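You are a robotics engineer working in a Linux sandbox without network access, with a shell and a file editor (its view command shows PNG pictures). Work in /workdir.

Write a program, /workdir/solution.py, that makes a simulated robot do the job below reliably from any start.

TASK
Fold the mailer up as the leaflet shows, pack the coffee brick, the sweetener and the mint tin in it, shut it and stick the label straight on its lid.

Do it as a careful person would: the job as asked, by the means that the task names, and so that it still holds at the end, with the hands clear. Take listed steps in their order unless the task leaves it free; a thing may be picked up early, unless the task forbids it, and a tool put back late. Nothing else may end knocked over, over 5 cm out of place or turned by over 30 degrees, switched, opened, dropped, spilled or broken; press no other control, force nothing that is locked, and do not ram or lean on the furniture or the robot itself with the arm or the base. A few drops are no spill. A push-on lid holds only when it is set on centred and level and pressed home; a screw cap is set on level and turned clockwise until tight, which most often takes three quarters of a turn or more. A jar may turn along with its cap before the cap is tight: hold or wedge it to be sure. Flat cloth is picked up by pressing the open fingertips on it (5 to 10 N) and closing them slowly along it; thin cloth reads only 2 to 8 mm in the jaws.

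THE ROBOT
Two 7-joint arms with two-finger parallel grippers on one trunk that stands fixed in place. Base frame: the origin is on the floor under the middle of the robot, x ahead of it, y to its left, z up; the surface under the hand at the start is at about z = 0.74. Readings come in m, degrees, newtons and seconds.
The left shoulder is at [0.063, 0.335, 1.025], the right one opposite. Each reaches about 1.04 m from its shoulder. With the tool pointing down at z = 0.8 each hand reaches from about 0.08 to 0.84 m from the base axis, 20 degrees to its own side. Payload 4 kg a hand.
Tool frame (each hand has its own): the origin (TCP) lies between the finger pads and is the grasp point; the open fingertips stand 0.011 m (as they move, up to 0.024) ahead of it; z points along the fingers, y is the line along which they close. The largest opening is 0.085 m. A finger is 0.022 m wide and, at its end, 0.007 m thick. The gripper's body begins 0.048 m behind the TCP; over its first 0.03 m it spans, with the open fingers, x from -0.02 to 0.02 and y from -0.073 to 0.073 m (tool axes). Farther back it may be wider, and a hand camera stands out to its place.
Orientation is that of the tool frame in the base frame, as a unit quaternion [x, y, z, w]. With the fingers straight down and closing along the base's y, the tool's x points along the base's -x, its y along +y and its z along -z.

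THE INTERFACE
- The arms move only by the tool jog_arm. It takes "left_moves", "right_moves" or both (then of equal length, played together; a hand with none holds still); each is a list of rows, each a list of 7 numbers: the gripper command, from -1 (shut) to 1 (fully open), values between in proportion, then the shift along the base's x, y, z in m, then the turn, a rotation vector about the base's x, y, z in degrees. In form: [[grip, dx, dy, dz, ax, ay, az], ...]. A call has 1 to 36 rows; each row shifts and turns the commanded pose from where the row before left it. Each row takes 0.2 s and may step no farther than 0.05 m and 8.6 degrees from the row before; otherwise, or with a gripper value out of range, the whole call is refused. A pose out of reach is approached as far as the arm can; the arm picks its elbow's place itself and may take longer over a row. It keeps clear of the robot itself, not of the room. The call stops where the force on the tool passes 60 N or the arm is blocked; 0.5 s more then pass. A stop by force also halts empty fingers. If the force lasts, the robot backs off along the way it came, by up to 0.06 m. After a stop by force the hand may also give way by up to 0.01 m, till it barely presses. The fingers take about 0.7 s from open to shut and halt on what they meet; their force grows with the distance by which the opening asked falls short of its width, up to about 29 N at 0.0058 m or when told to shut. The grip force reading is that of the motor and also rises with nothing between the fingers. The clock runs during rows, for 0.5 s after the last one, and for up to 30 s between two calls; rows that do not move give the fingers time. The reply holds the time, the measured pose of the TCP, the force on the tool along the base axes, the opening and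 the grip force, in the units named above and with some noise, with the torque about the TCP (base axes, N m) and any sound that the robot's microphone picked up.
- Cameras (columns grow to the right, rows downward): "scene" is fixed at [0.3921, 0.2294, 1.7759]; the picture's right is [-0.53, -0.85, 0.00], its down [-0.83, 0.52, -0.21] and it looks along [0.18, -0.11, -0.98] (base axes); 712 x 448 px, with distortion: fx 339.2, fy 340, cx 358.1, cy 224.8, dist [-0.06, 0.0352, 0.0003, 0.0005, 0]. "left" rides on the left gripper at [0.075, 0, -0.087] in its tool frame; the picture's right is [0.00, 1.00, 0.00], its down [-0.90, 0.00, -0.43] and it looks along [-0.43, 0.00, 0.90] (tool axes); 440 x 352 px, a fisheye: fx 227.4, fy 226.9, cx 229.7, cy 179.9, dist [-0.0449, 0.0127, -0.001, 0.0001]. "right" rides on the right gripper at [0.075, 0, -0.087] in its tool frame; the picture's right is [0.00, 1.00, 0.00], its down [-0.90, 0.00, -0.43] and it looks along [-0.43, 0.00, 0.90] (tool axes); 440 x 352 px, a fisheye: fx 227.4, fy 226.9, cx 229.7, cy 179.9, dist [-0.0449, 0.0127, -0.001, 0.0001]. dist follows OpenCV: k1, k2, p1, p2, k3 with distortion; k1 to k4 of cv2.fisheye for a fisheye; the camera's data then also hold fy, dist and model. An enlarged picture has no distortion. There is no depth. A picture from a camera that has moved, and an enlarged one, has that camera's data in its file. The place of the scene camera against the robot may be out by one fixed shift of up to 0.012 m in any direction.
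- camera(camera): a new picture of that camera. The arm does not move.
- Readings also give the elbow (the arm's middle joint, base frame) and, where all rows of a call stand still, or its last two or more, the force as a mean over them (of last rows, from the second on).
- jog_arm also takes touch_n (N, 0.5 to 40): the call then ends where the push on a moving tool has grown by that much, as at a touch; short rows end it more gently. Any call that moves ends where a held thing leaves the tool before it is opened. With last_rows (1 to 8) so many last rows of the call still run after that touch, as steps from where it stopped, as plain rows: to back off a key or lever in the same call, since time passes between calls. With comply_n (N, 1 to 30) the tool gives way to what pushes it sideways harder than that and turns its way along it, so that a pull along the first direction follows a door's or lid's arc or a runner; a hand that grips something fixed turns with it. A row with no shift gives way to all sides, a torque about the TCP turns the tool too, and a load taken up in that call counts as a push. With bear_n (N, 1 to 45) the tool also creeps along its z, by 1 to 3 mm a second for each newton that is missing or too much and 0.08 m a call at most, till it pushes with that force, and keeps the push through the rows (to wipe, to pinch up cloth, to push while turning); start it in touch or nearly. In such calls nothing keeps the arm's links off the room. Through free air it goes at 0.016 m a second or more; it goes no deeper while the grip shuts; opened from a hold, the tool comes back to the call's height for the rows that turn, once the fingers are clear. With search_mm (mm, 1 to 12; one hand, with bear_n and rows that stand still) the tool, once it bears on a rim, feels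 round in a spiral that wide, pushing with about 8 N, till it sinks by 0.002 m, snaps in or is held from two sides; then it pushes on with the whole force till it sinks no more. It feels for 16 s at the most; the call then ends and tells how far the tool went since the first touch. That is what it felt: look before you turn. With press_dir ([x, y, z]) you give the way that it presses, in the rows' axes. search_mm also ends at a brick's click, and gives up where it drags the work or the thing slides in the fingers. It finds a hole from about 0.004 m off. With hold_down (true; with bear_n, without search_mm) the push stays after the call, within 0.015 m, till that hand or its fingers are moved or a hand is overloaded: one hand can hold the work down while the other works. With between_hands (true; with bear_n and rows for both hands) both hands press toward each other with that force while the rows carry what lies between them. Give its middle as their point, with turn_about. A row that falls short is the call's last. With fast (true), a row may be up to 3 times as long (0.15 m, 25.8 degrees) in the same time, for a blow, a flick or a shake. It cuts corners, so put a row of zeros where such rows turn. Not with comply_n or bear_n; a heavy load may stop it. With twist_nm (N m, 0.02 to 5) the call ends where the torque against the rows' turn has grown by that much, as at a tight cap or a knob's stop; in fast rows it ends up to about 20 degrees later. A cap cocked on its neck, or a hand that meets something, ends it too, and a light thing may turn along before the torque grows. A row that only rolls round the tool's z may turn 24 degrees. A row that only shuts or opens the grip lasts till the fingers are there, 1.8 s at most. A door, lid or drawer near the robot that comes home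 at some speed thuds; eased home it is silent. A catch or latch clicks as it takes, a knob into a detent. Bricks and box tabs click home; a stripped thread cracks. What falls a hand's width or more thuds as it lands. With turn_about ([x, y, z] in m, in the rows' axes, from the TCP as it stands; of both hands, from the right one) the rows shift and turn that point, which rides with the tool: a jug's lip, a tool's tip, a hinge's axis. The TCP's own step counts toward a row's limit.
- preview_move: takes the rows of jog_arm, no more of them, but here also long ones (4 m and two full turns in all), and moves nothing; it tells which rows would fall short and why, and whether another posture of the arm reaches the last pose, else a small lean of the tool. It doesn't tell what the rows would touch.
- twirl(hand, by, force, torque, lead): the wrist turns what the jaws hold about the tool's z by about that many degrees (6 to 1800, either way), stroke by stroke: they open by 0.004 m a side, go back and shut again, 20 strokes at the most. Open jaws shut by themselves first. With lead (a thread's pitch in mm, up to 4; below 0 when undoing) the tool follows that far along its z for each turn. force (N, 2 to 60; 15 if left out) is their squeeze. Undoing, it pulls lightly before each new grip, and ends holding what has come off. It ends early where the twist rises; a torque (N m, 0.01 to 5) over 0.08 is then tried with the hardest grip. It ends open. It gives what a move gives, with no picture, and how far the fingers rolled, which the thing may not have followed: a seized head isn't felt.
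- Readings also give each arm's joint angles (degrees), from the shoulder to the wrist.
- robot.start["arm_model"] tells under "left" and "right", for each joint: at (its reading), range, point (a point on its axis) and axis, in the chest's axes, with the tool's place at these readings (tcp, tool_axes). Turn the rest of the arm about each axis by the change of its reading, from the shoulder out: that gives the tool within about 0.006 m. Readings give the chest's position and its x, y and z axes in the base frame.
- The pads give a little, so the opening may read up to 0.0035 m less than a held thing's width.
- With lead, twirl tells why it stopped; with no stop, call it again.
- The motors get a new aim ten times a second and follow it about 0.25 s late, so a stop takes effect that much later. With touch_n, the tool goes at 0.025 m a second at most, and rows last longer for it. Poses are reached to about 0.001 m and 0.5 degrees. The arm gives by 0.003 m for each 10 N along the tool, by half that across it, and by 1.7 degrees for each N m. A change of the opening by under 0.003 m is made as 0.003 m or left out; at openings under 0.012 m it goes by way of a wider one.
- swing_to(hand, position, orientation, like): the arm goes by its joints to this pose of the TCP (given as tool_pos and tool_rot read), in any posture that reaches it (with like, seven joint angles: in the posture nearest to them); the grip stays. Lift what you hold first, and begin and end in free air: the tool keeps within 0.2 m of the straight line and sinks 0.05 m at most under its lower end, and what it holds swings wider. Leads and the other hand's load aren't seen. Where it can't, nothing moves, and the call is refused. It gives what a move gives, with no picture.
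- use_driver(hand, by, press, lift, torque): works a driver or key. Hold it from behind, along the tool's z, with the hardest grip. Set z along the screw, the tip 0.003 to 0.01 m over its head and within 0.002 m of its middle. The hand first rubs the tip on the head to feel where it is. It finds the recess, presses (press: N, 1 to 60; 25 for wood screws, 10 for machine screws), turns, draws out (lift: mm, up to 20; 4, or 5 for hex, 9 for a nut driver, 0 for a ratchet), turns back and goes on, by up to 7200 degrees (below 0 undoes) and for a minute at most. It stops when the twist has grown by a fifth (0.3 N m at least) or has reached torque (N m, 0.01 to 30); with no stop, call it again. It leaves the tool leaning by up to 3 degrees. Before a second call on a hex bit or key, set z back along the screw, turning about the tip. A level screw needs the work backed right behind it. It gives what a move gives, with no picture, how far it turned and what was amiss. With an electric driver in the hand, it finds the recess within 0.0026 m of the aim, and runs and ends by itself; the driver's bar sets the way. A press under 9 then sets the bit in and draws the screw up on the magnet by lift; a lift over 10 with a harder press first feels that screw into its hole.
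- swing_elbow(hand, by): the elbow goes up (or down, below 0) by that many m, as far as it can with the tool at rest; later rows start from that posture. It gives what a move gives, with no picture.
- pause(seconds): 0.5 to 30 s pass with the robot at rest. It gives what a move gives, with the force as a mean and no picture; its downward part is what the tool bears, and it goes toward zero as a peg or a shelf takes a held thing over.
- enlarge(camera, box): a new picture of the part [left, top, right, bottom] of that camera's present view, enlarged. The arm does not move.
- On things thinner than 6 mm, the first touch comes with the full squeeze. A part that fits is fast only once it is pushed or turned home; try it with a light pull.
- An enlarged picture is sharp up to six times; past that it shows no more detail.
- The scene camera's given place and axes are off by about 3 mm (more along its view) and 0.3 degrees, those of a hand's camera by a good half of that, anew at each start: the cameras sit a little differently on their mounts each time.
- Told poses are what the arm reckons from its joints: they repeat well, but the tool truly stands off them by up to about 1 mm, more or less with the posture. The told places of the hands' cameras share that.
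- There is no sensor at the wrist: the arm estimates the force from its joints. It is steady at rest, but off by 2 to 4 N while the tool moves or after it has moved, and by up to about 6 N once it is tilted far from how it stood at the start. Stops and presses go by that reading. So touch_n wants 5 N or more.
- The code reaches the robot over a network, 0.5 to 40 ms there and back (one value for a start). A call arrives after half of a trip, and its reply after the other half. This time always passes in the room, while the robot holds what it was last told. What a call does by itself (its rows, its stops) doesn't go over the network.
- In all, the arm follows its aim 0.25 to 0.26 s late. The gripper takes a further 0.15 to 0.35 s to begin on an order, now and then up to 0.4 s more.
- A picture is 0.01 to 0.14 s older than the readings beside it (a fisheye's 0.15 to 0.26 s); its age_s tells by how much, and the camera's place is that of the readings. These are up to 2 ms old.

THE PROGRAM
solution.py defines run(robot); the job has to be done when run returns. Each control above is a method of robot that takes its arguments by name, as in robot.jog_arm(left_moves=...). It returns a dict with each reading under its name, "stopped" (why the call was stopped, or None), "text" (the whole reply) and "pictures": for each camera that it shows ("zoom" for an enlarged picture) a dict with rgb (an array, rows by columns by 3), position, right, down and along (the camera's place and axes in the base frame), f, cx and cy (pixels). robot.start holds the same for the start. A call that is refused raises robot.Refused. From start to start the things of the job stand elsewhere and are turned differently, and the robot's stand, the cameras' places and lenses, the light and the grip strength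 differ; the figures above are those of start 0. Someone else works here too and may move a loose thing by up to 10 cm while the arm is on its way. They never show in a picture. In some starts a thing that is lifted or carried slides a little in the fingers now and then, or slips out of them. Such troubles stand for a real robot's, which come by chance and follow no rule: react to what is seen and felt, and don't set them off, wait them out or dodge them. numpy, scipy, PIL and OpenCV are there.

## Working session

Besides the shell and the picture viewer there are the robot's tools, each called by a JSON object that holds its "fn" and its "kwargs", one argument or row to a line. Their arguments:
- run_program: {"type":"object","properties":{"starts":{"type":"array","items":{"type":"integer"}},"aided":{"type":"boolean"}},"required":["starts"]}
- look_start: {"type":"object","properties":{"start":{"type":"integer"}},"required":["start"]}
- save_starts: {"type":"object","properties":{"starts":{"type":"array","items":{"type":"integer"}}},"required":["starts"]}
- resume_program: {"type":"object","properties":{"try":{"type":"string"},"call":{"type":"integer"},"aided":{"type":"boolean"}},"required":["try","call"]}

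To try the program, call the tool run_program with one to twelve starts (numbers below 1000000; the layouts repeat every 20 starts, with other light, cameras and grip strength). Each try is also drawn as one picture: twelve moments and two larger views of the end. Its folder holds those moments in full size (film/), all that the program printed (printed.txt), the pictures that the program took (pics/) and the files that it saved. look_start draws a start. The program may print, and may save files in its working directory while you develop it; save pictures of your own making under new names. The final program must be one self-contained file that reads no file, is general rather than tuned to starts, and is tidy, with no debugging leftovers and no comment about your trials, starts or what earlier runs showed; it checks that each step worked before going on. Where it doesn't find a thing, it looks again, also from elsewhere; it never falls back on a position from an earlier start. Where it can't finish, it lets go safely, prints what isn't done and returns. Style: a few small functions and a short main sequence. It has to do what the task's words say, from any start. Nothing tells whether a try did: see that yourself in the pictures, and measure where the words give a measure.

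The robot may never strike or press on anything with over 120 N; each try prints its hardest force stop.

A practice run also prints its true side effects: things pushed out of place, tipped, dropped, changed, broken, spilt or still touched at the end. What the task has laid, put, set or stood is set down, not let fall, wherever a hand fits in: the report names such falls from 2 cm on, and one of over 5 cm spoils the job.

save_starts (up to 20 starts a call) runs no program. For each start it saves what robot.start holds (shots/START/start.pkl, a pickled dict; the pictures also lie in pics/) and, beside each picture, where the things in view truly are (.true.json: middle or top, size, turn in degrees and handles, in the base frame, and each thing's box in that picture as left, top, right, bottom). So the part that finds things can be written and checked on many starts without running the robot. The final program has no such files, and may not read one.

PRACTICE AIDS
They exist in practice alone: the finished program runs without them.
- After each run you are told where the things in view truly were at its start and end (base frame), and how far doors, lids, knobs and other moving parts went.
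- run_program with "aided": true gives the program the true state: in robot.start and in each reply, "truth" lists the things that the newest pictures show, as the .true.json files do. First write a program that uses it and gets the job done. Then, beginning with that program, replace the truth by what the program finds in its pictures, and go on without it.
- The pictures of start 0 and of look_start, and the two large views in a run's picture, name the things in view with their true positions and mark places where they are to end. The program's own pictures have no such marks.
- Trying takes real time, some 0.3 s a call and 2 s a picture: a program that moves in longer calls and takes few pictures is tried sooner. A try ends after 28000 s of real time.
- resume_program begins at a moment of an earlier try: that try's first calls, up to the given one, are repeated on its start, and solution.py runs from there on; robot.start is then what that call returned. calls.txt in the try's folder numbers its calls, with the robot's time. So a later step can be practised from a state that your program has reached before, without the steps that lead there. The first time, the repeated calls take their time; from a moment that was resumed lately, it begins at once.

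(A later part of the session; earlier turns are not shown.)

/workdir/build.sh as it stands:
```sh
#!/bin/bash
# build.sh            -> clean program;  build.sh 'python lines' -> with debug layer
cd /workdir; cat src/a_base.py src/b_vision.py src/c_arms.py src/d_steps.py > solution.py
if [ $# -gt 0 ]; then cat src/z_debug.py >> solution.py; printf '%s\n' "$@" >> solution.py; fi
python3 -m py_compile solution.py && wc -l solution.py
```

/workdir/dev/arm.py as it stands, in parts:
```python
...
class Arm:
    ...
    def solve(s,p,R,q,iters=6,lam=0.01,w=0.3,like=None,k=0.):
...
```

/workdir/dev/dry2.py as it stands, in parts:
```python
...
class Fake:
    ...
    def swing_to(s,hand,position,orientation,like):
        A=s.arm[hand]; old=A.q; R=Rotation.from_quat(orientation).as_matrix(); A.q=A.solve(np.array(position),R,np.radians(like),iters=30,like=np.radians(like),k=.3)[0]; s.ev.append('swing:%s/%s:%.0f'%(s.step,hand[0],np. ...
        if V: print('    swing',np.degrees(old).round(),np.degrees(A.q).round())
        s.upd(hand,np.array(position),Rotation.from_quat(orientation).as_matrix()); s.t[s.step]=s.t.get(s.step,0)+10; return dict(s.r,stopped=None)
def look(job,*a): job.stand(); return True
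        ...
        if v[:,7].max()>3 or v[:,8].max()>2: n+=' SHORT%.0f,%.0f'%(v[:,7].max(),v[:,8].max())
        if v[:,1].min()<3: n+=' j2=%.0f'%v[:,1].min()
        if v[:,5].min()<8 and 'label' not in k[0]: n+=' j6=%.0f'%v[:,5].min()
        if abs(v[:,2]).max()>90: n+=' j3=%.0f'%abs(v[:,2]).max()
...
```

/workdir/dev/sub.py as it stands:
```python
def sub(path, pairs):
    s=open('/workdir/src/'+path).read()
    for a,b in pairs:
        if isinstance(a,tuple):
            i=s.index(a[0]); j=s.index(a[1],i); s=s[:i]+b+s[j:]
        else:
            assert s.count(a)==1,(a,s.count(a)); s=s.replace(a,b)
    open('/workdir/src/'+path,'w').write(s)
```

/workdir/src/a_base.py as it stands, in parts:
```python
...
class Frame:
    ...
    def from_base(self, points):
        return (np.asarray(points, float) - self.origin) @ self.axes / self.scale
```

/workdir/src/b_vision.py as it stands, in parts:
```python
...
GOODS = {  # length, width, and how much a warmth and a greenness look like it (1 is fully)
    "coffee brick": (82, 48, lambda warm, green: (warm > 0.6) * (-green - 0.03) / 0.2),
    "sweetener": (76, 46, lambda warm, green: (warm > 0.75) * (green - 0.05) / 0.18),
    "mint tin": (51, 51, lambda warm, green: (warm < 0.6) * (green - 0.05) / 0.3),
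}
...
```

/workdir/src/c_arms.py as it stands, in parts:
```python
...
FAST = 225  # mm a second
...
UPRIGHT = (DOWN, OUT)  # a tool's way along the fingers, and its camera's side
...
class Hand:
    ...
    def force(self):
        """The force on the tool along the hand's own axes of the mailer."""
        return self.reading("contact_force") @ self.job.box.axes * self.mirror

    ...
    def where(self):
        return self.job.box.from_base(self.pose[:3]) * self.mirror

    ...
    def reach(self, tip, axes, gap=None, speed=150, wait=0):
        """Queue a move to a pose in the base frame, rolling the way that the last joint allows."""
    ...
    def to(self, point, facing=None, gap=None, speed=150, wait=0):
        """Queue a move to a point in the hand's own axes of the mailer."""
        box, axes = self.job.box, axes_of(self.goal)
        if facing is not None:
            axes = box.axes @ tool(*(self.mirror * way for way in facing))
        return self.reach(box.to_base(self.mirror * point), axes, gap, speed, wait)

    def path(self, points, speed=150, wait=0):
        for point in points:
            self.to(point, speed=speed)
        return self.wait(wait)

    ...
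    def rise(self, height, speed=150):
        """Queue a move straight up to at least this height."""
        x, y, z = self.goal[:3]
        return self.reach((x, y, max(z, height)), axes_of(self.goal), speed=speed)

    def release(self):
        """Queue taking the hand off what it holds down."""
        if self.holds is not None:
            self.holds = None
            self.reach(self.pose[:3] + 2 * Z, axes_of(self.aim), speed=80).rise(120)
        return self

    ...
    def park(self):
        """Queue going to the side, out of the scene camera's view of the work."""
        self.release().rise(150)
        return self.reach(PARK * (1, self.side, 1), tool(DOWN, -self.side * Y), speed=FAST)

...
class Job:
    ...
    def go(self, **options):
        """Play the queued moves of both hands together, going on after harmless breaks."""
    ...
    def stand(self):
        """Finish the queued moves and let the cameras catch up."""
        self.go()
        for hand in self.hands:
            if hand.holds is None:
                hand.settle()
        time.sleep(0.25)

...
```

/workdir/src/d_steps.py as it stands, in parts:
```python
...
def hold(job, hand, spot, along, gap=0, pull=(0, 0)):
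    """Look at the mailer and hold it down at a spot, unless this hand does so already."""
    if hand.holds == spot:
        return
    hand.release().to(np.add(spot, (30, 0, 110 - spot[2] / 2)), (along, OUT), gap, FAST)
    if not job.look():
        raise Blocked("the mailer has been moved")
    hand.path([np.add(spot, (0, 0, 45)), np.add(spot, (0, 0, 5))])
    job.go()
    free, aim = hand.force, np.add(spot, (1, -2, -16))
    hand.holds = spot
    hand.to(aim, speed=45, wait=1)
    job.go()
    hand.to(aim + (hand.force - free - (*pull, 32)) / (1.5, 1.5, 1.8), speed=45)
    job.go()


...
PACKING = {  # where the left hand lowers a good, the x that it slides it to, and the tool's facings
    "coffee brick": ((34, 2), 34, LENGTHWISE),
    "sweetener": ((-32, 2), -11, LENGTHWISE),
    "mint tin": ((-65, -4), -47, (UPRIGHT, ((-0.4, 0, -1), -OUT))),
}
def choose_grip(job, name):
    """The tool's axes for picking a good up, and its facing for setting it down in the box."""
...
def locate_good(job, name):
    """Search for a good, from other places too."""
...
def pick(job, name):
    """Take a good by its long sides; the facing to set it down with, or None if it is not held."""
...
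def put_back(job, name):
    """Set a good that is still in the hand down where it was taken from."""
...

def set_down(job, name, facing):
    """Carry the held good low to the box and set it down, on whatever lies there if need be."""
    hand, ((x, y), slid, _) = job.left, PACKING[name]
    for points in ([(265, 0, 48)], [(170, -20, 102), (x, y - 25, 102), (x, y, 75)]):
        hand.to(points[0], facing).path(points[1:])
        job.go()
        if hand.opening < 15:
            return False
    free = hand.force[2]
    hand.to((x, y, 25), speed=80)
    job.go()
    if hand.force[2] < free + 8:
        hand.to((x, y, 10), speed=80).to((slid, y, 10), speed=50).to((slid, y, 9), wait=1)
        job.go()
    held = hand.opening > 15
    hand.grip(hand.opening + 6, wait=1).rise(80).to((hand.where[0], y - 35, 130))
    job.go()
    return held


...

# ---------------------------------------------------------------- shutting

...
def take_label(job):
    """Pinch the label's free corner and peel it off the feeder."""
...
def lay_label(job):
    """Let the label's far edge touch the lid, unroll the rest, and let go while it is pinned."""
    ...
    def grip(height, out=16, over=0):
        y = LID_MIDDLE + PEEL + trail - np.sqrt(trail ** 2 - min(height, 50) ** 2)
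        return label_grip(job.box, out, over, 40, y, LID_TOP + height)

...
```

```bash
cd /workdir; export OMP_NUM_THREADS=1 OPENBLAS_NUM_THREADS=1; V=1 python3 dev/dry2.py 1 | awk '/place_for_lid/{p=1} p' | cut -c1-150 | head -50
```

```text
    place_for_lid l -47,-39,130 j18,30,-18,104,-16,36,69 r 410,-70,270 j-6,6,3,102,-0,71,-81
    place_for_lid r 45,-68,140 j35,30,-11,95,7,56,-139
    place_for_lid r 45,-107,35 j36,40,-9,101,9,40,-141
    fold_flap l 350,-110,270 j17,6,29,103,-3,72,-77 r 45,-67,130 j32,34,-11,89,8,57,-136
    elbow right [-16.  36. -34. 103. -19.  41. -88.] [ -4.  32. -15. 104. -34.  45. -75.]
    fold_flap r 131,-15,142 j-4,32,-15,104,-34,45,-75
    fold_flap r 101,-15,68 j-2,41,-18,106,-37,33,-70
    fold_flap r 102,-17,47 j-2,44,-19,107,-38,30,-68
    fold_flap l 230,-0,290 j25,21,24,81,-8,80,-91
    fold_flap l 192,8,269 j30,24,26,81,-10,78,-94
    fold_wing.l l 230,-0,270 j27,22,27,84,-10,77,-90
    fold_wing.l l 142,85,130 j-28,55,-30,84,-34,59,119
    fold_wing.l l 176,-3,166 j-28,117,-160,123,-90,-113,172
    fold_wing.l l 220,-20,190 j-31,115,-167,122,-97,-117,172
    swing [ -52.   65. -124.  101. -124. -114.   26.] [ -9.   6.  -0. 102.   0.  71. -81.]
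    fold_wing.l l 350,-110,270 j-9,6,-0,102,0,71,-81
    fold_wing.r l 220,-20,190 j-49,35,-32,113,-47,52,130 r 97,-17,29 j-2,46,-20,107,-39,27,-67
    elbow right [-49.  58. -63.  89.  -5.  58.  94.] [-25.  42. -13.  90. -45.  72. 127.]
    fold_wing.r l 132,-15,142 j5,30,8,105,-45,56,-58
    fold_wing.r l 102,-15,68 j6,39,4,108,-53,45,-51
    fold_wing.r l 103,-17,47 j5,41,3,109,-55,43,-47
    fold_wing.r r 240,40,200 j-25,42,-13,90,-45,72,127
    fold_wing.r r 91,19,130 j-5,37,-13,123,-103,38,158
    shut_lid r 220,-20,190 j-23,29,-6,118,-65,58,140
    shut_lid r -0,42,223 j46,46,24,51,-17,86,-117
    shut_lid r -0,-16,72 j56,45,25,84,-18,51,-117
    shut_lid l 97,-17,29 j5,43,2,109,-57,41,-45 r -0,-35,115 j47,48,21,68,-21,76,-115
    take_label r 230,-20,200 j35,24,27,93,-12,65,-95
    swing [ 35.  24.  27.  93. -12.  65. -95.] [ -30.   58.    7.   79.  -68.   91. -159.]
    take_label r 372,115,166 j-30,58,7,79,-68,91,-159
    take_label r 366,142,87 j-28,69,6,72,-70,88,-157
    take_label r 366,143,97 j-28,67,6,72,-70,89,-157
    lay_label l 190,-20,170 j-12,34,7,104,-50,70,-43
    swing [ -27.   59.    7.   71.  -68.   92. -171.] [ -33.  106. -107.  131.  -52.  -57. -160.]
    elbow right [ -31.  106. -109.  132.  -50.  -58. -164.] [ -34.   96.  -99.  132.  -45.  -47. -175.]
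    lay_label r 28,-2,192 j-34,96,-99,132,-45,-47,-175
    swing [ -52.   65. -123.  101. -125. -114.   26.] [ -9.   6.  -0. 102.   0.  71. -81.]
    lay_label r 410,-110,270 j-9,6,-0,102,0,71,-81
    lay_label r 28,-2,192 j65,73,89,134,-134,117,174
    lay_label l 150,30,170 j6,32,11,93,-39,63,-66
    lay_label r 28,-26,89 j69,88,76,137,-154,117,174
    press_label l 25,29,71 j17,42,5,96,-47,46,-68 r 28,-2,212 j65,71,91,133,-130,117,174
    press_label l 25,29,100 j43,44,25,80,-19,61,-105
    press_label l -32,2,73 j49,47,24,79,-21,59,-111
    elbow right [ 40.  64. 130. 104. -51. 117.  -7.] [ 51.  11.  70. 104. -10.  73. -68.]
 1 461,65(c0) 400,30(c0) 470,30(c0) 470,30(c0) 510,30(c0) t=593 elb 11 swing:fold_ears.l/r:170 swing:pack.s/l:174 swing:fold_wing.l/l:186 swing:take_l
    fold_ears.r/r j6=-36; roll_inner_wall.r/r j6=-40; place_for_side.l/r j6=-47; fold_ears.l/l j6=-20; fold_ears.l/r j6=-72; roll_inner_wall.l/l j6=-2
```

```bash
cd /workdir; cat > /tmp/e.py <<'EOF'
exec(open('dev/sub.py').read())
sub('d_steps.py',[
('''    if hand.holds == spot:
        return
''','''    if hand.holds == spot:
        job.stand()
        return
'''),
])
EOF
python3 /tmp/e.py; python3 - <<'EOF'
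p='/workdir/dev/dry2.py'; s=open(p).read()
s=s.replace("A.q=A.solve(np.array(position),R,np.radians(like),iters=30,like=np.radians(like),k=.3)[0]","A.q=min((A.solve(np.array(position),R,np.radians(np.add(like,d)),iters=40,like=np.radians(like),k=.2) for d in ([0]*7,[30,-20,0,25,-30,-10,0])),key=lambda r:r[1]+np.linalg.norm(r[0]-np.radians(like))*10)[0]")
s=s.replace("if v[:,5].min()<8 and 'label' not in k[0]: n+=' j6=%.0f'%v[:,5].min()","if v[:,5].min()<(30 if 'wing' in k[0] else -80): n+=' j6=%.0f'%v[:,5].min()")
s=s.replace("if v[:,1].min()<3:","if v[:,1].min()<-3:")
open(p,'w').write(s)
EOF
cat > dev/dd.sh <<'EOF'
#!/bin/bash
cd /workdir; export OMP_NUM_THREADS=1 OPENBLAS_NUM_THREADS=1
python3 dev/dry2.py 0 1 2 3 4 5 6 7 8 9 > /tmp/d1 2>&1 &
python3 dev/dry2.py 10 11 12 13 14 15 16 17 18 19 > /tmp/d2 2>&1; wait
cat /tmp/d1 /tmp/d2 | sed 's/swing:take_label[^ ]*//; s/swing:lay_label[^ ]*//; s/fold_ears/fe/g; s/roll_inner_wall/roll/g; s/place_for_side/pfs/g; s/swing://g; s/fold_wing/fw/g' | paste - - | sed 's/[ \t]\+/ /g' | cut -d' ' -f${1:-1-} | cut -c1-240
EOF
chmod +x dev/dd.sh; dev/dd.sh 1,2,8-
```

```text
 0 t=528 elb 9 fe.l/r:170 fw.l/l j6=29; fw.r/r j6=27;
 1 t=549 elb 11 fe.l/r:170 pack.s/l:174 fw.l/l j6=30; fw.r/r j6=27;
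 2 t=516 elb 9 fw.r/r j6=29;
 3 t=531 elb 6 pack.c/l:175 fw.l/l j6=29; fw.r/r j6=26;
 4 t=663 elb 15 slide_blank/l:29 slide_blank/r:43 slide_blank/l:13 slide_blank/r:22 pfs.l/r:175 slide_blank/l SHORT12,5; fw.l/l j6=28; fw.r/r j6=27;
 5 t=548 elb 11 pfs.l/r:174 pack.c/l:173 fw.l/l j6=27; fw.r/r j6=26;
 6 t=543 elb 10 pfs.l/r:175 fw.l/l j6=28; fw.r/r j6=25;
 7 t=563 elb 12 pfs.l/r:174 pack.c/l:174 fw.r/r j6=27;
 8 t=545 elb 13 pfs.l/r:175 fw.l/l j6=28; fw.r/r j6=27;
 9 t=582 elb 12 slide_blank/l:0 slide_blank/r:16 slide_blank/l SHORT9,3; slide_blank/r j2=-6; raise_lid/r SHORT3,1; fw.l/l j6=28; fw.r/r j6=25;
10 403,-55(c0) elb 11 pfs.l/r:175 fw.l/l j6=29; fw.r/r j6=27;
11 397,-45(c0) elb 14 pfs.l/r:175 fw.r/r j6=26;
12 489,100(c0) elb 10 fe.l/r:170 pack.s/l:175 fw.l/l j6=29; fw.r/r j6=27;
13 403,20(c0) elb 8 pfs.l/r:175 pack.c/l:174 fw.r/r j6=26;
14 501,-35(c0) elb 12 pfs.l/r:175 fw.l/l j6=28; fw.r/r j6=27;
15 397,-30(c0) elb 14 pfs.l/r:175 pack.c/l:173 fw.l/l j6=27; fw.r/r j6=26;
16 457,20(c0) elb 10 pfs.l/r:174 fw.l/l j6=23; fw.r/r j6=26;
17 497,40(c0) elb 7 fw.l/l j6=28; fw.r/r j6=27;
18 453,-90(c0) elb 11 pfs.l/r:175 fw.r/r j6=26;
19 395,-115(c0) elb 13 pfs.l/r:175 raise_lid/r j2=-4; fw.l/l j6=29; fw.r/r j6=26;
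```

```bash
cd /workdir; cat > /tmp/e.py <<'EOF'
exec(open('dev/sub.py').read())
sub('d_steps.py',[
(('def set_down(job','# ---------------------------------------------------------------- shutting'),'''def bring(job, name, facing):
    """Carry the held good low over the table and just over the wall; False if it is lost."""
    hand, ((x, y), _, _) = job.left, PACKING[name]
    hand.to((265, 0, 48), facing)
    job.go()
    if hand.opening > 15:
        hand.path([(200, -10, 52), (160, -20, 98), (x, y - 25, 98), (x, y, 72), (x, y, 52)], FAST)
        job.go()
    return hand.opening > 15


def set_down(job, name, facing):
    """Set the held good down in its place, on whatever lies there if need be."""
    hand, ((x, y), slid, _) = job.left, PACKING[name]
    free = hand.force[2]
    hand.to((x, y, 45), facing, speed=80).to((x, y, 25), speed=80)
    job.go()
    if hand.force[2] < free + 8:
        hand.to((x, y, 10), speed=80).to((slid, y, 10), speed=50).to((slid, y, 9), wait=1)
        job.go()
    held = hand.opening > 15
    hand.grip(hand.opening + 6, wait=1).rise(80).to((hand.where[0], y - 35, 130))
    job.go()
    return held


def in_box(job, point):
    x, y, _ = job.box.from_base(point)
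    return abs(x) < 95 and abs(y) < 66


def reseat(job, name):
    """Lay a good that has fallen into the box in its place, if the fingers fit round it."""
    hand, spot = job.left, job.goods[name].origin
    axes, facing = choose_grip(job, name)
    if not all(in_box(job, spot + finger * axes[:, 1]) for finger in (-40, 40)):
        return
    hand.reach(spot + (-25, 0, 130), axes, GOODS[name][1] + 14).reach(spot + 80 * Z, axes)
    job.go()
    hand.reach(spot + 9 * Z, axes)
    with contextlib.suppress(Blocked):
        job.go(touch_n=10)
    hand.grip(0).rise(45, 100)
    job.go()
    if hand.opening > 15:
        set_down(job, name, facing)


def pack(job, name):
    """Put a good in the box, beside those that are in."""
    job.right.park()
    job.left.release().rise(130).to((280, -40, 150), UPRIGHT, 80, FAST)
    job.look()
    locate_good(job, name)
    if in_box(job, job.goods[name].origin):
        reseat(job, name)
    else:
        try:
            facing = pick(job, name)
            if not (facing and bring(job, name, facing) and set_down(job, name, facing)):
                return False
        except Blocked:
            put_back(job, name)
            raise
    job.packed[name] = job.goods.pop(name)
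    return True


'''),
])
EOF
python3 /tmp/e.py; export OMP_NUM_THREADS=1 OPENBLAS_NUM_THREADS=1; python3 dev/dry2.py 3 | cut -c1-200; ./build.sh 'LAST=99'
```

```text
 3 403,60(c0) 379,50(c0) 500,115(c25) 500,20(c0) 510,30(c0) t=529 elb 6 swing:pack.c/l:175 swing:take_label/r:75 swing:lay_label/r:67 
    fold_wing.l/l j6=28; fold_wing.r/r j6=26;
1568 solution.py
```

{"fn": "run_program", "kwargs": {
  "starts": [35,36,24,49,45,40,41,46,47,50,51,54],
  "aided": true
}}

```text
start 35: the program ran to its end; ended at 637 s after 305 calls; force stops 0; side effects: parcel label is still touched; picture: runs/092_start35/film.png
truly, at the start (base frame, m): mailer middle [0.439, -0.03, 0.741], turned -61.0 degrees; coffee brick middle [0.716, 0.275, 0.751], turned -49.0 degrees; mailer inside top [0.442, -0.028, 0.743], turned -61.0 degrees; sweetener middle [0.412, 0.333, 0.75], turned 53.0 degrees; mint tin middle [0.607, 0.308, 0.75], turned -19.0 degrees; label middle [0.602, -0.324, 0.815], turned -76.0 degrees; mailer right outer wall middle [0.506, -0.15, 0.741], turned to 0.0 degrees (shut 90.0, open 0.0); mailer right front ear middle [0.416, -0.192, 0.741], turned to -0.0 degrees (shut 90.0, open 0.0); mailer front wall middle [0.351, -0.079, 0.741], turned to 0.0 degrees (shut 90.0, open 0.0); mailer right wall top middle [0.525, -0.183, 0.741], turned to 0.0 degrees (shut 90.0, open 0.0); mailer right inner wall middle [0.543, -0.216, 0.741], turned to 0.0 degrees (shut 90.0, open 0.0); mailer right back ear middle [0.589, -0.094, 0.741], turned to 0.0 degrees (shut 90.0, open 0.0); mailer back wall middle [0.527, 0.02, 0.741], turned to -0.0 degrees (shut 90.0, open 0.0); mailer left front ear middle [0.288, 0.035, 0.741], turned to -0.0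 degrees (shut 90.0, open 0.0); mailer left outer wall middle [0.371, 0.091, 0.741], turned to 0.0 degrees (shut 90.0, open 0.0); label feeder middle [0.636, -0.315, 0.777], turned -76.0 degrees
truly, at the end (base frame, m): label middle [0.431, -0.367, 0.97], turned 101.0 degrees; purple coffee capsule middle [0.395, -0.47, 0.762], turned -90.0 degrees; green coffee capsule middle [0.48, -0.47, 0.762], turned -23.0 degrees; green coffee capsule middle [0.395, -0.555, 0.762], turned 71.0 degrees; purple coffee capsule middle [0.48, -0.555, 0.762], turned 4.0 degrees; mailer left wall top middle [0.509, 0.132, 0.81], turned to 92.2 degrees (shut 90.0, open 0.0); label feeder middle [0.636, -0.314, 0.777], turned -76.0 degrees; mailer left outer wall middle [0.509, 0.135, 0.776], turned to 89.6 degrees (shut 90.0, open 0.0); pod tier middle [0.61, -0.5, 0.755], turned -90.0 degrees; mailer left inner wall middle [0.509, 0.128, 0.776], turned to 87.2 degrees (shut 90.0, open 0.0); spacer sleeve middle [0.405, -0.64, 0.756], turned -90.0 degrees; mailer right wall top middle [0.508, -0.069, 0.81], turned to 90.9 degrees (shut 90.0, open 0.0); mailer right outer wall middle [0.508, -0.072, 0.776], turned to 89.6 degrees (shut 90.0, open 0.0); mailer right lid wing middle [0.508, -0.061, 0.782], turned to 89.2 degrees (shut 90.0, open 0.0); mailer right inner wall middle [0.508, -0.065, 0.776], turned to 88.5 degrees (shut 90.0, open 0.0); tower knob middle [0.405, -0.71, 0.761], turned -90.0 degrees
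truly, parts that move: mailer right outer wall turns from 90 (shut) to 0 (open) degrees: 0 at the start, 0 to 90.4 on the way, 89.6 at the end; mailer right front ear turns from 90 (shut) to 0 (open) degrees: -0 at the start, -30.8 to 161.7 on the way, 89.6 at the end; mailer front wall turns from 90 (shut) to 0 (open) degrees: 0 at the start, 0 to 105.8 on the way, 89.2 at the end; mailer right wall top turns from 90 (shut) to 0 (open) degrees: 0 at the start, 0 to 94.1 on the way, 90.9 at the end; mailer right inner wall turns from 90 (shut) to 0 (open) degrees: 0 at the start, 0 to 127.2 on the way, 88.5 at the end; mailer right back ear turns from 90 (shut) to 0 (open) degrees: 0 at the start, -22.7 to 107.5 on the way, 89.6 at the end; mailer back wall turns from 90 (shut) to 0 (open) degrees: -0 at the start, -0.1 to 147.2 on the way, 91.1 at the end; mailer left front ear turns from 90 (shut) to 0 (open) degrees: -0 at the start, -30.8 to 172 on the way, 89.6 at the end

start 36: the program ran to its end; ended at 674 s after 327 calls; force stops 0; side effects: none; picture: runs/092_start36/film.png
truly, at the start (base frame, m): mailer middle [0.464, 0.007, 0.741], turned -60.0 degrees; coffee brick middle [0.39, 0.365, 0.751], turned -96.0 degrees; mailer inside top [0.468, 0.009, 0.743], turned -60.0 degrees; sweetener middle [0.755, 0.311, 0.75], turned -25.0 degrees; mint tin middle [0.549, 0.313, 0.75], turned -108.0 degrees; label middle [0.605, -0.298, 0.815], turned -92.0 degrees; mailer left lid wing middle [0.579, 0.21, 0.741], turned to 0.0 degrees (shut 90.0, open 0.0); mailer right front ear middle [0.443, -0.156, 0.741], turned to -0.0 degrees (shut 90.0, open 0.0); mailer right outer wall middle [0.533, -0.113, 0.741], turned to 0.0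 degrees (shut 90.0, open 0.0); mailer front wall middle [0.377, -0.044, 0.741], turned to 0.0 degrees (shut 90.0, open 0.0); mailer left back ear middle [0.485, 0.169, 0.741], turned to 0.0 degrees (shut 90.0, open 0.0); mailer right wall top middle [0.552, -0.146, 0.741], turned to 0.0 degrees (shut 90.0, open 0.0); mailer right inner wall middle [0.571, -0.178, 0.741], turned to 0.0 degrees (shut 90.0, open 0.0); mailer right back ear middle [0.616, -0.056, 0.741], turned to 0.0 degrees (shut 90.0, open 0.0); mailer left inner wall middle [0.357, 0.191, 0.741], turned to 0.0 degrees (shut 90.0, open 0.0); mailer back wall middle [0.552, 0.057, 0.741], turned to -0.0 degrees (shut 90.0, open 0.0)
truly, at the end (base frame, m): mailer middle [0.508, 0.029, 0.741], turned -91.0 degrees; label middle [0.515, 0.029, 0.81], turned -91.0 degrees; purple coffee capsule middle [0.445, -0.42, 0.762], turned -90.0 degrees; green coffee capsule middle [0.445, -0.505, 0.762], turned 71.0 degrees; green coffee capsule middle [0.53, -0.42, 0.762], turned -23.0 degrees; purple coffee capsule middle [0.53, -0.505, 0.762], turned 4.0 degrees; mailer left wall top middle [0.51, 0.129, 0.811], turned to 79.1 degrees (shut 90.0, open 0.0); spacer sleeve middle [0.455, -0.59, 0.756], turned -90.0 degrees; label feeder middle [0.641, -0.299, 0.777], turned -91.0 degrees; mailer left outer wall middle [0.51, 0.132, 0.776], turned to 89.7 degrees (shut 90.0, open 0.0); mailer left lid wing middle [0.51, 0.121, 0.782], turned to 89.2 degrees (shut 90.0, open 0.0); mailer left inner wall middle [0.51, 0.125, 0.778], turned to 100.2 degrees (shut 90.0, open 0.0); tower knob middle [0.455, -0.66, 0.761], turned -90.0 degrees; pod tier middle [0.66, -0.45, 0.755], turned -90.0 degrees; mailer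 right wall top middle [0.507, -0.072, 0.811], turned to 89.0 degrees (shut 90.0, open 0.0); mailer right outer wall middle [0.507, -0.075, 0.776], turned to 89.6 degrees (shut 90.0, open 0.0)
truly, parts that move: mailer left lid wing turns from 90 (shut) to 0 (open) degrees: 0 at the start, -1.4 to 102.9 on the way, 89.2 at the end; mailer right front ear turns from 90 (shut) to 0 (open) degrees: -0 at the start, -25.1 to 160.7 on the way, 89.6 at the end; mailer right outer wall turns from 90 (shut) to 0 (open) degrees: 0 at the start, 0 to 90.4 on the way, 89.6 at the end; mailer front wall turns from 90 (shut) to 0 (open) degrees: 0 at the start, 0 to 99.7 on the way, 89.3 at the end; mailer left back ear turns from 90 (shut) to 0 (open) degrees: 0 at the start, -25.2 to 108.3 on the way, 89.6 at the end; mailer right wall top turns from 90 (shut) to 0 (open) degrees: 0 at the start, 0 to 92.4 on the way, 89 at the end; mailer right inner wall turns from 90 (shut) to 0 (open) degrees: 0 at the start, 0 to 121.2 on the way, 90.4 at the end; mailer right back ear turns from 90 (shut) to 0 (open) degrees: 0 at the start, -25.2 to 105.6 on the way, 89.6 at the end

start 24: the program ran to its end; ended at 800 s after 371 calls; force stops 0; side effects: none; picture: runs/092_start24/film.png
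truly, at the start (base frame, m): mailer middle [0.69, 0.043, 0.741], turned 96.0 degrees; coffee brick middle [0.426, 0.239, 0.751], turned -91.0 degrees; mailer inside top [0.686, 0.043, 0.743], turned 96.0 degrees; sweetener middle [0.532, 0.262, 0.75], turned -139.0 degrees; mint tin middle [0.791, 0.345, 0.75], turned 158.0 degrees; label middle [0.537, -0.317, 0.815], turned -98.0 degrees; mailer left lid wing middle [0.501, -0.095, 0.741], turned to 0.0 degrees (shut 90.0, open 0.0); mailer left back ear middle [0.604, -0.097, 0.741], turned to 0.0 degrees (shut 90.0, open 0.0); mailer lid middle [0.49, 0.022, 0.741], turned to 0.0 degrees (shut 90.0, open 0.0); mailer back wall middle [0.589, 0.033, 0.741], turned to -0.0 degrees (shut 90.0, open 0.0); label feeder middle [0.572, -0.322, 0.777], turned -98.0 degrees; mailer left outer wall middle [0.704, -0.094, 0.741], turned to 0.0 degrees (shut 90.0, open 0.0); mailer left wall top middle [0.708, -0.132, 0.741], turned to 0.0 degrees (shut 90.0, open 0.0); mailer tuck flap middle [0.395, 0.012, 0.741], turned to -0.0 degrees (shut 90.0, open 0.0); mailer left inner wall middle [0.712, -0.169, 0.741], turned to 0.0 degrees (shut 90.0, open 0.0); mailer right lid wing middle [0.477, 0.14, 0.741], turned to 0.0 degrees (shut 90.0, open 0.0)
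truly, at the end (base frame, m): label middle [0.512, 0.027, 0.81], turned -91.0 degrees; purple coffee capsule middle [0.445, -0.47, 0.762], turned -90.0 degrees; green coffee capsule middle [0.53, -0.47, 0.762], turned -23.0 degrees; label feeder middle [0.572, -0.322, 0.777], turned -98.0 degrees; green coffee capsule middle [0.445, -0.555, 0.762], turned 71.0 degrees; purple coffee capsule middle [0.53, -0.555, 0.762], turned 4.0 degrees; mailer left wall top middle [0.511, 0.129, 0.81], turned to 92.1 degrees (shut 90.0, open 0.0); mailer left outer wall middle [0.511, 0.132, 0.776], turned to 89.6 degrees (shut 90.0, open 0.0); mailer left lid wing middle [0.511, 0.121, 0.782], turned to 89.2 degrees (shut 90.0, open 0.0); mailer left inner wall middle [0.511, 0.125, 0.776], turned to 87.3 degrees (shut 90.0, open 0.0); spacer sleeve middle [0.455, -0.64, 0.756], turned -90.0 degrees; mailer right wall top middle [0.51, -0.071, 0.811], turned to 85.4 degrees (shut 90.0, open 0.0); pod tier middle [0.66, -0.5, 0.755], turned -90.0 degrees; mailer right outer wall middle [0.51, -0.075, 0.776], turned to 89.6 degrees (shut 90.0, open 0.0); mailer right inner wall middle [0.51, -0.068, 0.777], turned to 94.0 degrees (shut 90.0, open 0.0); mailer right lid wing middle [0.511, -0.064, 0.782], turned to 89.2 degrees (shut 90.0, open 0.0)
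truly, parts that move: mailer left lid wing turns from 90 (shut) to 0 (open) degrees: 0 at the start, -1.4 to 101.9 on the way, 89.2 at the end; mailer left back ear turns from 90 (shut) to 0 (open) degrees: 0 at the start, -23.1 to 105.6 on the way, 89.6 at the end; mailer lid turns from 90 (shut) to 0 (open) degrees: 0 at the start, -1.3 to 91.5 on the way, 91.5 at the end; mailer back wall turns from 90 (shut) to 0 (open) degrees: -0 at the start, -0.1 to 147.4 on the way, 90.5 at the end; mailer left outer wall turns from 90 (shut) to 0 (open) degrees: 0 at the start, -7.9 to 90.4 on the way, 89.6 at the end; mailer left wall top turns from 90 (shut) to 0 (open) degrees: 0 at the start, -0.8 to 94.1 on the way, 92.1 at the end; mailer tuck flap turns from 90 (shut) to 0 (open) degrees: -0 at the start, -10.4 to 101.5 on the way, 88.1 at the end; mailer left inner wall turns from 90 (shut) to 0 (open) degrees: 0 at the start, 0 to 121.1 on the way, 87.3 at the end

start 49: the program ran to its end; ended at 758 s after 358 calls; force stops 0; side effects: none; picture: runs/092_start49/film.png
truly, at the start (base frame, m): mailer middle [0.504, -0.139, 0.741], turned 14.0 degrees; coffee brick middle [0.359, 0.243, 0.751], turned 22.0 degrees; mailer inside top [0.503, -0.135, 0.743], turned 14.0 degrees; sweetener middle [0.535, 0.237, 0.75], turned 179.0 degrees; mint tin middle [0.664, 0.228, 0.75], turned -2.0 degrees; label middle [0.649, -0.33, 0.815], turned -128.0 degrees; mailer front wall middle [0.529, -0.236, 0.741], turned to 0.0 degrees (shut 90.0, open 0.0); mailer left front ear middle [0.402, -0.267, 0.741], turned to -0.0 degrees (shut 90.0, open 0.0); mailer left outer wall middle [0.37, -0.172, 0.741], turned to 0.0 degrees (shut 90.0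, open 0.0); mailer right front ear middle [0.655, -0.204, 0.741], turned to -0.0 degrees (shut 90.0, open 0.0); mailer back wall middle [0.48, -0.04, 0.741], turned to -0.0 degrees (shut 90.0, open 0.0); mailer right outer wall middle [0.638, -0.105, 0.741], turned to 0.0 degrees (shut 90.0, open 0.0); mailer tuck flap middle [0.432, 0.149, 0.741], turned to -0.0 degrees (shut 90.0, open 0.0); mailer left wall top middle [0.334, -0.181, 0.741], turned to 0.0 degrees (shut 90.0, open 0.0); label feeder middle [0.677, -0.352, 0.777], turned -128.0 degrees; mailer left back ear middle [0.354, -0.073, 0.741], turned to 0.0 degrees (shut 90.0, open 0.0)
truly, at the end (base frame, m): mailer middle [0.512, 0.03, 0.741], turned -90.0 degrees; label middle [0.515, 0.03, 0.81], turned -90.0 degrees; purple coffee capsule middle [0.395, -0.52, 0.762], turned -90.0 degrees; green coffee capsule middle [0.48, -0.52, 0.762], turned -23.0 degrees; green coffee capsule middle [0.395, -0.605, 0.762], turned 71.0 degrees; mailer left wall top middle [0.511, 0.131, 0.81], turned to 92.0 degrees (shut 90.0, open 0.0); purple coffee capsule middle [0.48, -0.605, 0.762], turned 4.0 degrees; mailer left outer wall middle [0.511, 0.134, 0.776], turned to 89.6 degrees (shut 90.0, open 0.0); mailer left lid wing middle [0.512, 0.123, 0.782], turned to 89.4 degrees (shut 90.0, open 0.0); mailer left inner wall middle [0.511, 0.127, 0.776], turned to 87.4 degrees (shut 90.0, open 0.0); label feeder middle [0.677, -0.352, 0.777], turned -128.0 degrees; pod tier middle [0.61, -0.55, 0.755], turned -90.0 degrees; mailer right wall top middle [0.512, -0.07, 0.811], turned to 87.5 degrees (shut 90.0, open 0.0); mill crank middle [0.605, 0.623, 0.758], turned -90.0 degrees; spacer sleeve middle [0.405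, -0.69, 0.756], turned -90.0 degrees; mailer right outer wall middle [0.512, -0.073, 0.776], turned to 89.6 degrees (shut 90.0, open 0.0)
truly, parts that move: mailer front wall turns from 90 (shut) to 0 (open) degrees: 0 at the start, 0 to 105 on the way, 89.4 at the end; mailer left front ear turns from 90 (shut) to 0 (open) degrees: -0 at the start, -31.6 to 164.6 on the way, 89.6 at the end; mailer left outer wall turns from 90 (shut) to 0 (open) degrees: 0 at the start, -7.1 to 90.4 on the way, 89.6 at the end; mailer right front ear turns from 90 (shut) to 0 (open) degrees: -0 at the start, -31.6 to 160.1 on the way, 89.6 at the end; mailer back wall turns from 90 (shut) to 0 (open) degrees: -0 at the start, -0.1 to 147.8 on the way, 90.5 at the end; mailer right outer wall turns from 90 (shut) to 0 (open) degrees: 0 at the start, 0 to 90.4 on the way, 89.6 at the end; mailer tuck flap turns from 90 (shut) to 0 (open) degrees: -0 at the start, -9.6 to 104.3 on the way, 88.1 at the end; mailer left wall top turns from 90 (shut) to 0 (open) degrees: 0 at the start, -0.9 to 94.1 on the way, 92 at the end

start 45: the program ran to its end; ended at 656 s after 308 calls; force stops 0; side effects: none; picture: runs/092_start45/film.png
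truly, at the start (base frame, m): mailer middle [0.403, 0.038, 0.741], turned -93.0 degrees; coffee brick middle [0.56, 0.287, 0.751], turned -100.0 degrees; mailer inside top [0.407, 0.038, 0.743], turned -93.0 degrees; sweetener middle [0.299, 0.313, 0.75], turned 70.0 degrees; mint tin middle [0.685, 0.244, 0.75], turned 115.0 degrees; label middle [0.489, -0.303, 0.815], turned -69.0 degrees; mailer left inner wall middle [0.413, 0.251, 0.741], turned to 0.0 degrees (shut 90.0, open 0.0); mailer left wall top middle [0.412, 0.214, 0.741], turned to 0.0 degrees (shut 90.0, open 0.0); mailer left outer wall middle [0.41, 0.176, 0.741], turned to 0.0 degrees (shut 90.0, open 0.0); mailer left back ear middle [0.509, 0.163, 0.741], turned to 0.0 degrees (shut 90.0, open 0.0); mailer right back ear middle [0.496, -0.096, 0.741], turned to 0.0 degrees (shut 90.0, open 0.0); mailer right outer wall middle [0.396, -0.1, 0.741], turned to 0.0 degrees (shut 90.0, open 0.0); mailer right wall top middle [0.395, -0.137, 0.741], turned to 0.0 degrees (shut 90.0, open 0.0); mailer right inner wall middle [0.393, -0.175, 0.741], turned to 0.0 degrees (shut 90.0, open 0.0); mailer left front ear middle [0.31, 0.173, 0.741], turned to -0.0 degrees (shut 90.0, open 0.0); mailer left lid wing middle [0.61, 0.146, 0.741], turned to 0.0 degrees (shut 90.0, open 0.0)
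truly, at the end (base frame, m): label middle [0.512, 0.031, 0.81], turned -90.0 degrees; green coffee capsule middle [0.43, -0.42, 0.762], turned -23.0 degrees; purple coffee capsule middle [0.345, -0.42, 0.762], turned -90.0 degrees; purple coffee capsule middle [0.43, -0.505, 0.762], turned 4.0 degrees; label feeder middle [0.522, -0.291, 0.777], turned -69.0 degrees; green coffee capsule middle [0.345, -0.505, 0.762], turned 71.0 degrees; pod tier middle [0.56, -0.45, 0.755], turned -90.0 degrees; mailer left wall top middle [0.511, 0.133, 0.81], turned to 92.0 degrees (shut 90.0, open 0.0); spacer sleeve middle [0.355, -0.59, 0.756], turned -90.0 degrees; mailer left outer wall middle [0.511, 0.136, 0.776], turned to 89.6 degrees (shut 90.0, open 0.0); mailer left lid wing middle [0.512, 0.125, 0.782], turned to 89.3 degrees (shut 90.0, open 0.0); mailer left inner wall middle [0.511, 0.129, 0.776], turned to 87.4 degrees (shut 90.0, open 0.0); pod tower base middle [0.495, -0.625, 0.799], turned -90.0 degrees; tower knob middle [0.355, -0.66, 0.761], turned -90.0 degrees; mailer right wall top middle [0.511, -0.068, 0.811], turned to 88.8 degrees (shut 90.0, open 0.0); mailer right outer wall middle [0.511, -0.071, 0.776], turned to 89.6 degrees (shut 90.0, open 0.0)
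truly, parts that move: mailer left inner wall turns from 90 (shut) to 0 (open) degrees: 0 at the start, 0 to 121 on the way, 87.4 at the end; mailer left wall top turns from 90 (shut) to 0 (open) degrees: 0 at the start, -0.7 to 93.9 on the way, 92 at the end; mailer left outer wall turns from 90 (shut) to 0 (open) degrees: 0 at the start, -9.5 to 90.4 on the way, 89.6 at the end; mailer left back ear turns from 90 (shut) to 0 (open) degrees: 0 at the start, -25.1 to 105.9 on the way, 89.6 at the end; mailer right back ear turns from 90 (shut) to 0 (open) degrees: 0 at the start, -25.1 to 104.7 on the way, 89.6 at the end; mailer right outer wall turns from 90 (shut) to 0 (open) degrees: 0 at the start, 0 to 90.4 on the way, 89.6 at the end; mailer right wall top turns from 90 (shut) to 0 (open) degrees: 0 at the start, 0 to 92.2 on the way, 88.8 at the end; mailer right inner wall turns from 90 (shut) to 0 (open) degrees: 0 at the start, 0 to 120.9 on the way, 90.6 at the end

start 40: the program ran to its end; ended at 667 s after 303 calls; force stops 0; side effects: none; picture: runs/092_start40/film.png
truly, at the start (base frame, m): mailer middle [0.476, 0.003, 0.741], turned -96.0 degrees; coffee brick middle [0.489, 0.33, 0.751], turned -136.0 degrees; mailer inside top [0.48, 0.003, 0.743], turned -96.0 degrees; sweetener middle [0.625, 0.252, 0.75], turned -131.0 degrees; mint tin middle [0.842, 0.274, 0.75], turned -68.0 degrees; label middle [0.725, -0.243, 0.815], turned -113.0 degrees; mailer right outer wall middle [0.462, -0.134, 0.741], turned to 0.0 degrees (shut 90.0, open 0.0); mailer right wall top middle [0.458, -0.171, 0.741], turned to 0.0 degrees (shut 90.0, open 0.0); mailer right front ear middle [0.363, -0.115, 0.741], turned to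 -0.0 degrees (shut 90.0, open 0.0); mailer right inner wall middle [0.454, -0.209, 0.741], turned to 0.0 degrees (shut 90.0, open 0.0); mailer right back ear middle [0.562, -0.136, 0.741], turned to 0.0 degrees (shut 90.0, open 0.0); mailer left inner wall middle [0.499, 0.215, 0.741], turned to 0.0 degrees (shut 90.0, open 0.0); mailer front wall middle [0.376, 0.014, 0.741], turned to 0.0 degrees (shut 90.0, open 0.0); mailer left wall top middle [0.495, 0.178, 0.741], turned to 0.0 degrees (shut 90.0, open 0.0); mailer back wall middle [0.577, -0.007, 0.741], turned to -0.0 degrees (shut 90.0, open 0.0); mailer left outer wall middle [0.491, 0.141, 0.741], turned to 0.0 degrees (shut 90.0, open 0.0)
truly, at the end (base frame, m): label middle [0.514, 0.027, 0.81], turned -90.0 degrees; purple coffee capsule middle [0.495, -0.47, 0.762], turned -90.0 degrees; green coffee capsule middle [0.495, -0.555, 0.762], turned 71.0 degrees; green coffee capsule middle [0.58, -0.47, 0.762], turned -23.0 degrees; mailer left wall top middle [0.511, 0.129, 0.81], turned to 92.1 degrees (shut 90.0, open 0.0); purple coffee capsule middle [0.58, -0.555, 0.762], turned 4.0 degrees; mailer left outer wall middle [0.511, 0.132, 0.776], turned to 89.6 degrees (shut 90.0, open 0.0); mailer left lid wing middle [0.512, 0.121, 0.782], turned to 89.2 degrees (shut 90.0, open 0.0); mailer left inner wall middle [0.511, 0.125, 0.776], turned to 87.3 degrees (shut 90.0, open 0.0); spacer sleeve middle [0.505, -0.64, 0.756], turned -90.0 degrees; mailer right wall top middle [0.514, -0.072, 0.81], turned to 90.9 degrees (shut 90.0, open 0.0); mailer right outer wall middle [0.514, -0.075, 0.776], turned to 89.6 degrees (shut 90.0, open 0.0); mailer right lid wing middle [0.514, -0.064, 0.782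], turned to 89.2 degrees (shut 90.0, open 0.0); mailer right inner wall middle [0.514, -0.068, 0.776], turned to 88.5 degrees (shut 90.0, open 0.0); mailer lid middle [0.513, 0.028, 0.808], turned to 91.4 degrees (shut 90.0, open 0.0); tower knob middle [0.505, -0.71, 0.761], turned -90.0 degrees
truly, parts that move: mailer right outer wall turns from 90 (shut) to 0 (open) degrees: 0 at the start, 0 to 90.4 on the way, 89.6 at the end; mailer right wall top turns from 90 (shut) to 0 (open) degrees: 0 at the start, 0 to 94.1 on the way, 90.9 at the end; mailer right front ear turns from 90 (shut) to 0 (open) degrees: -0 at the start, -26.1 to 158.4 on the way, 89.6 at the end; mailer right inner wall turns from 90 (shut) to 0 (open) degrees: 0 at the start, 0 to 126.5 on the way, 88.5 at the end; mailer right back ear turns from 90 (shut) to 0 (open) degrees: 0 at the start, -23.4 to 106.9 on the way, 89.6 at the end; mailer left inner wall turns from 90 (shut) to 0 (open) degrees: 0 at the start, 0 to 120.8 on the way, 87.3 at the end; mailer front wall turns from 90 (shut) to 0 (open) degrees: 0 at the start, 0 to 102.8 on the way, 89.4 at the end; mailer left wall top turns from 90 (shut) to 0 (open) degrees: 0 at the start, -0.7 to 94.1 on the way, 92.1 at the end

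start 41: the program ran to its end; ended at 668 s after 309 calls; force stops 0; side effects: none; picture: runs/092_start41/film.png
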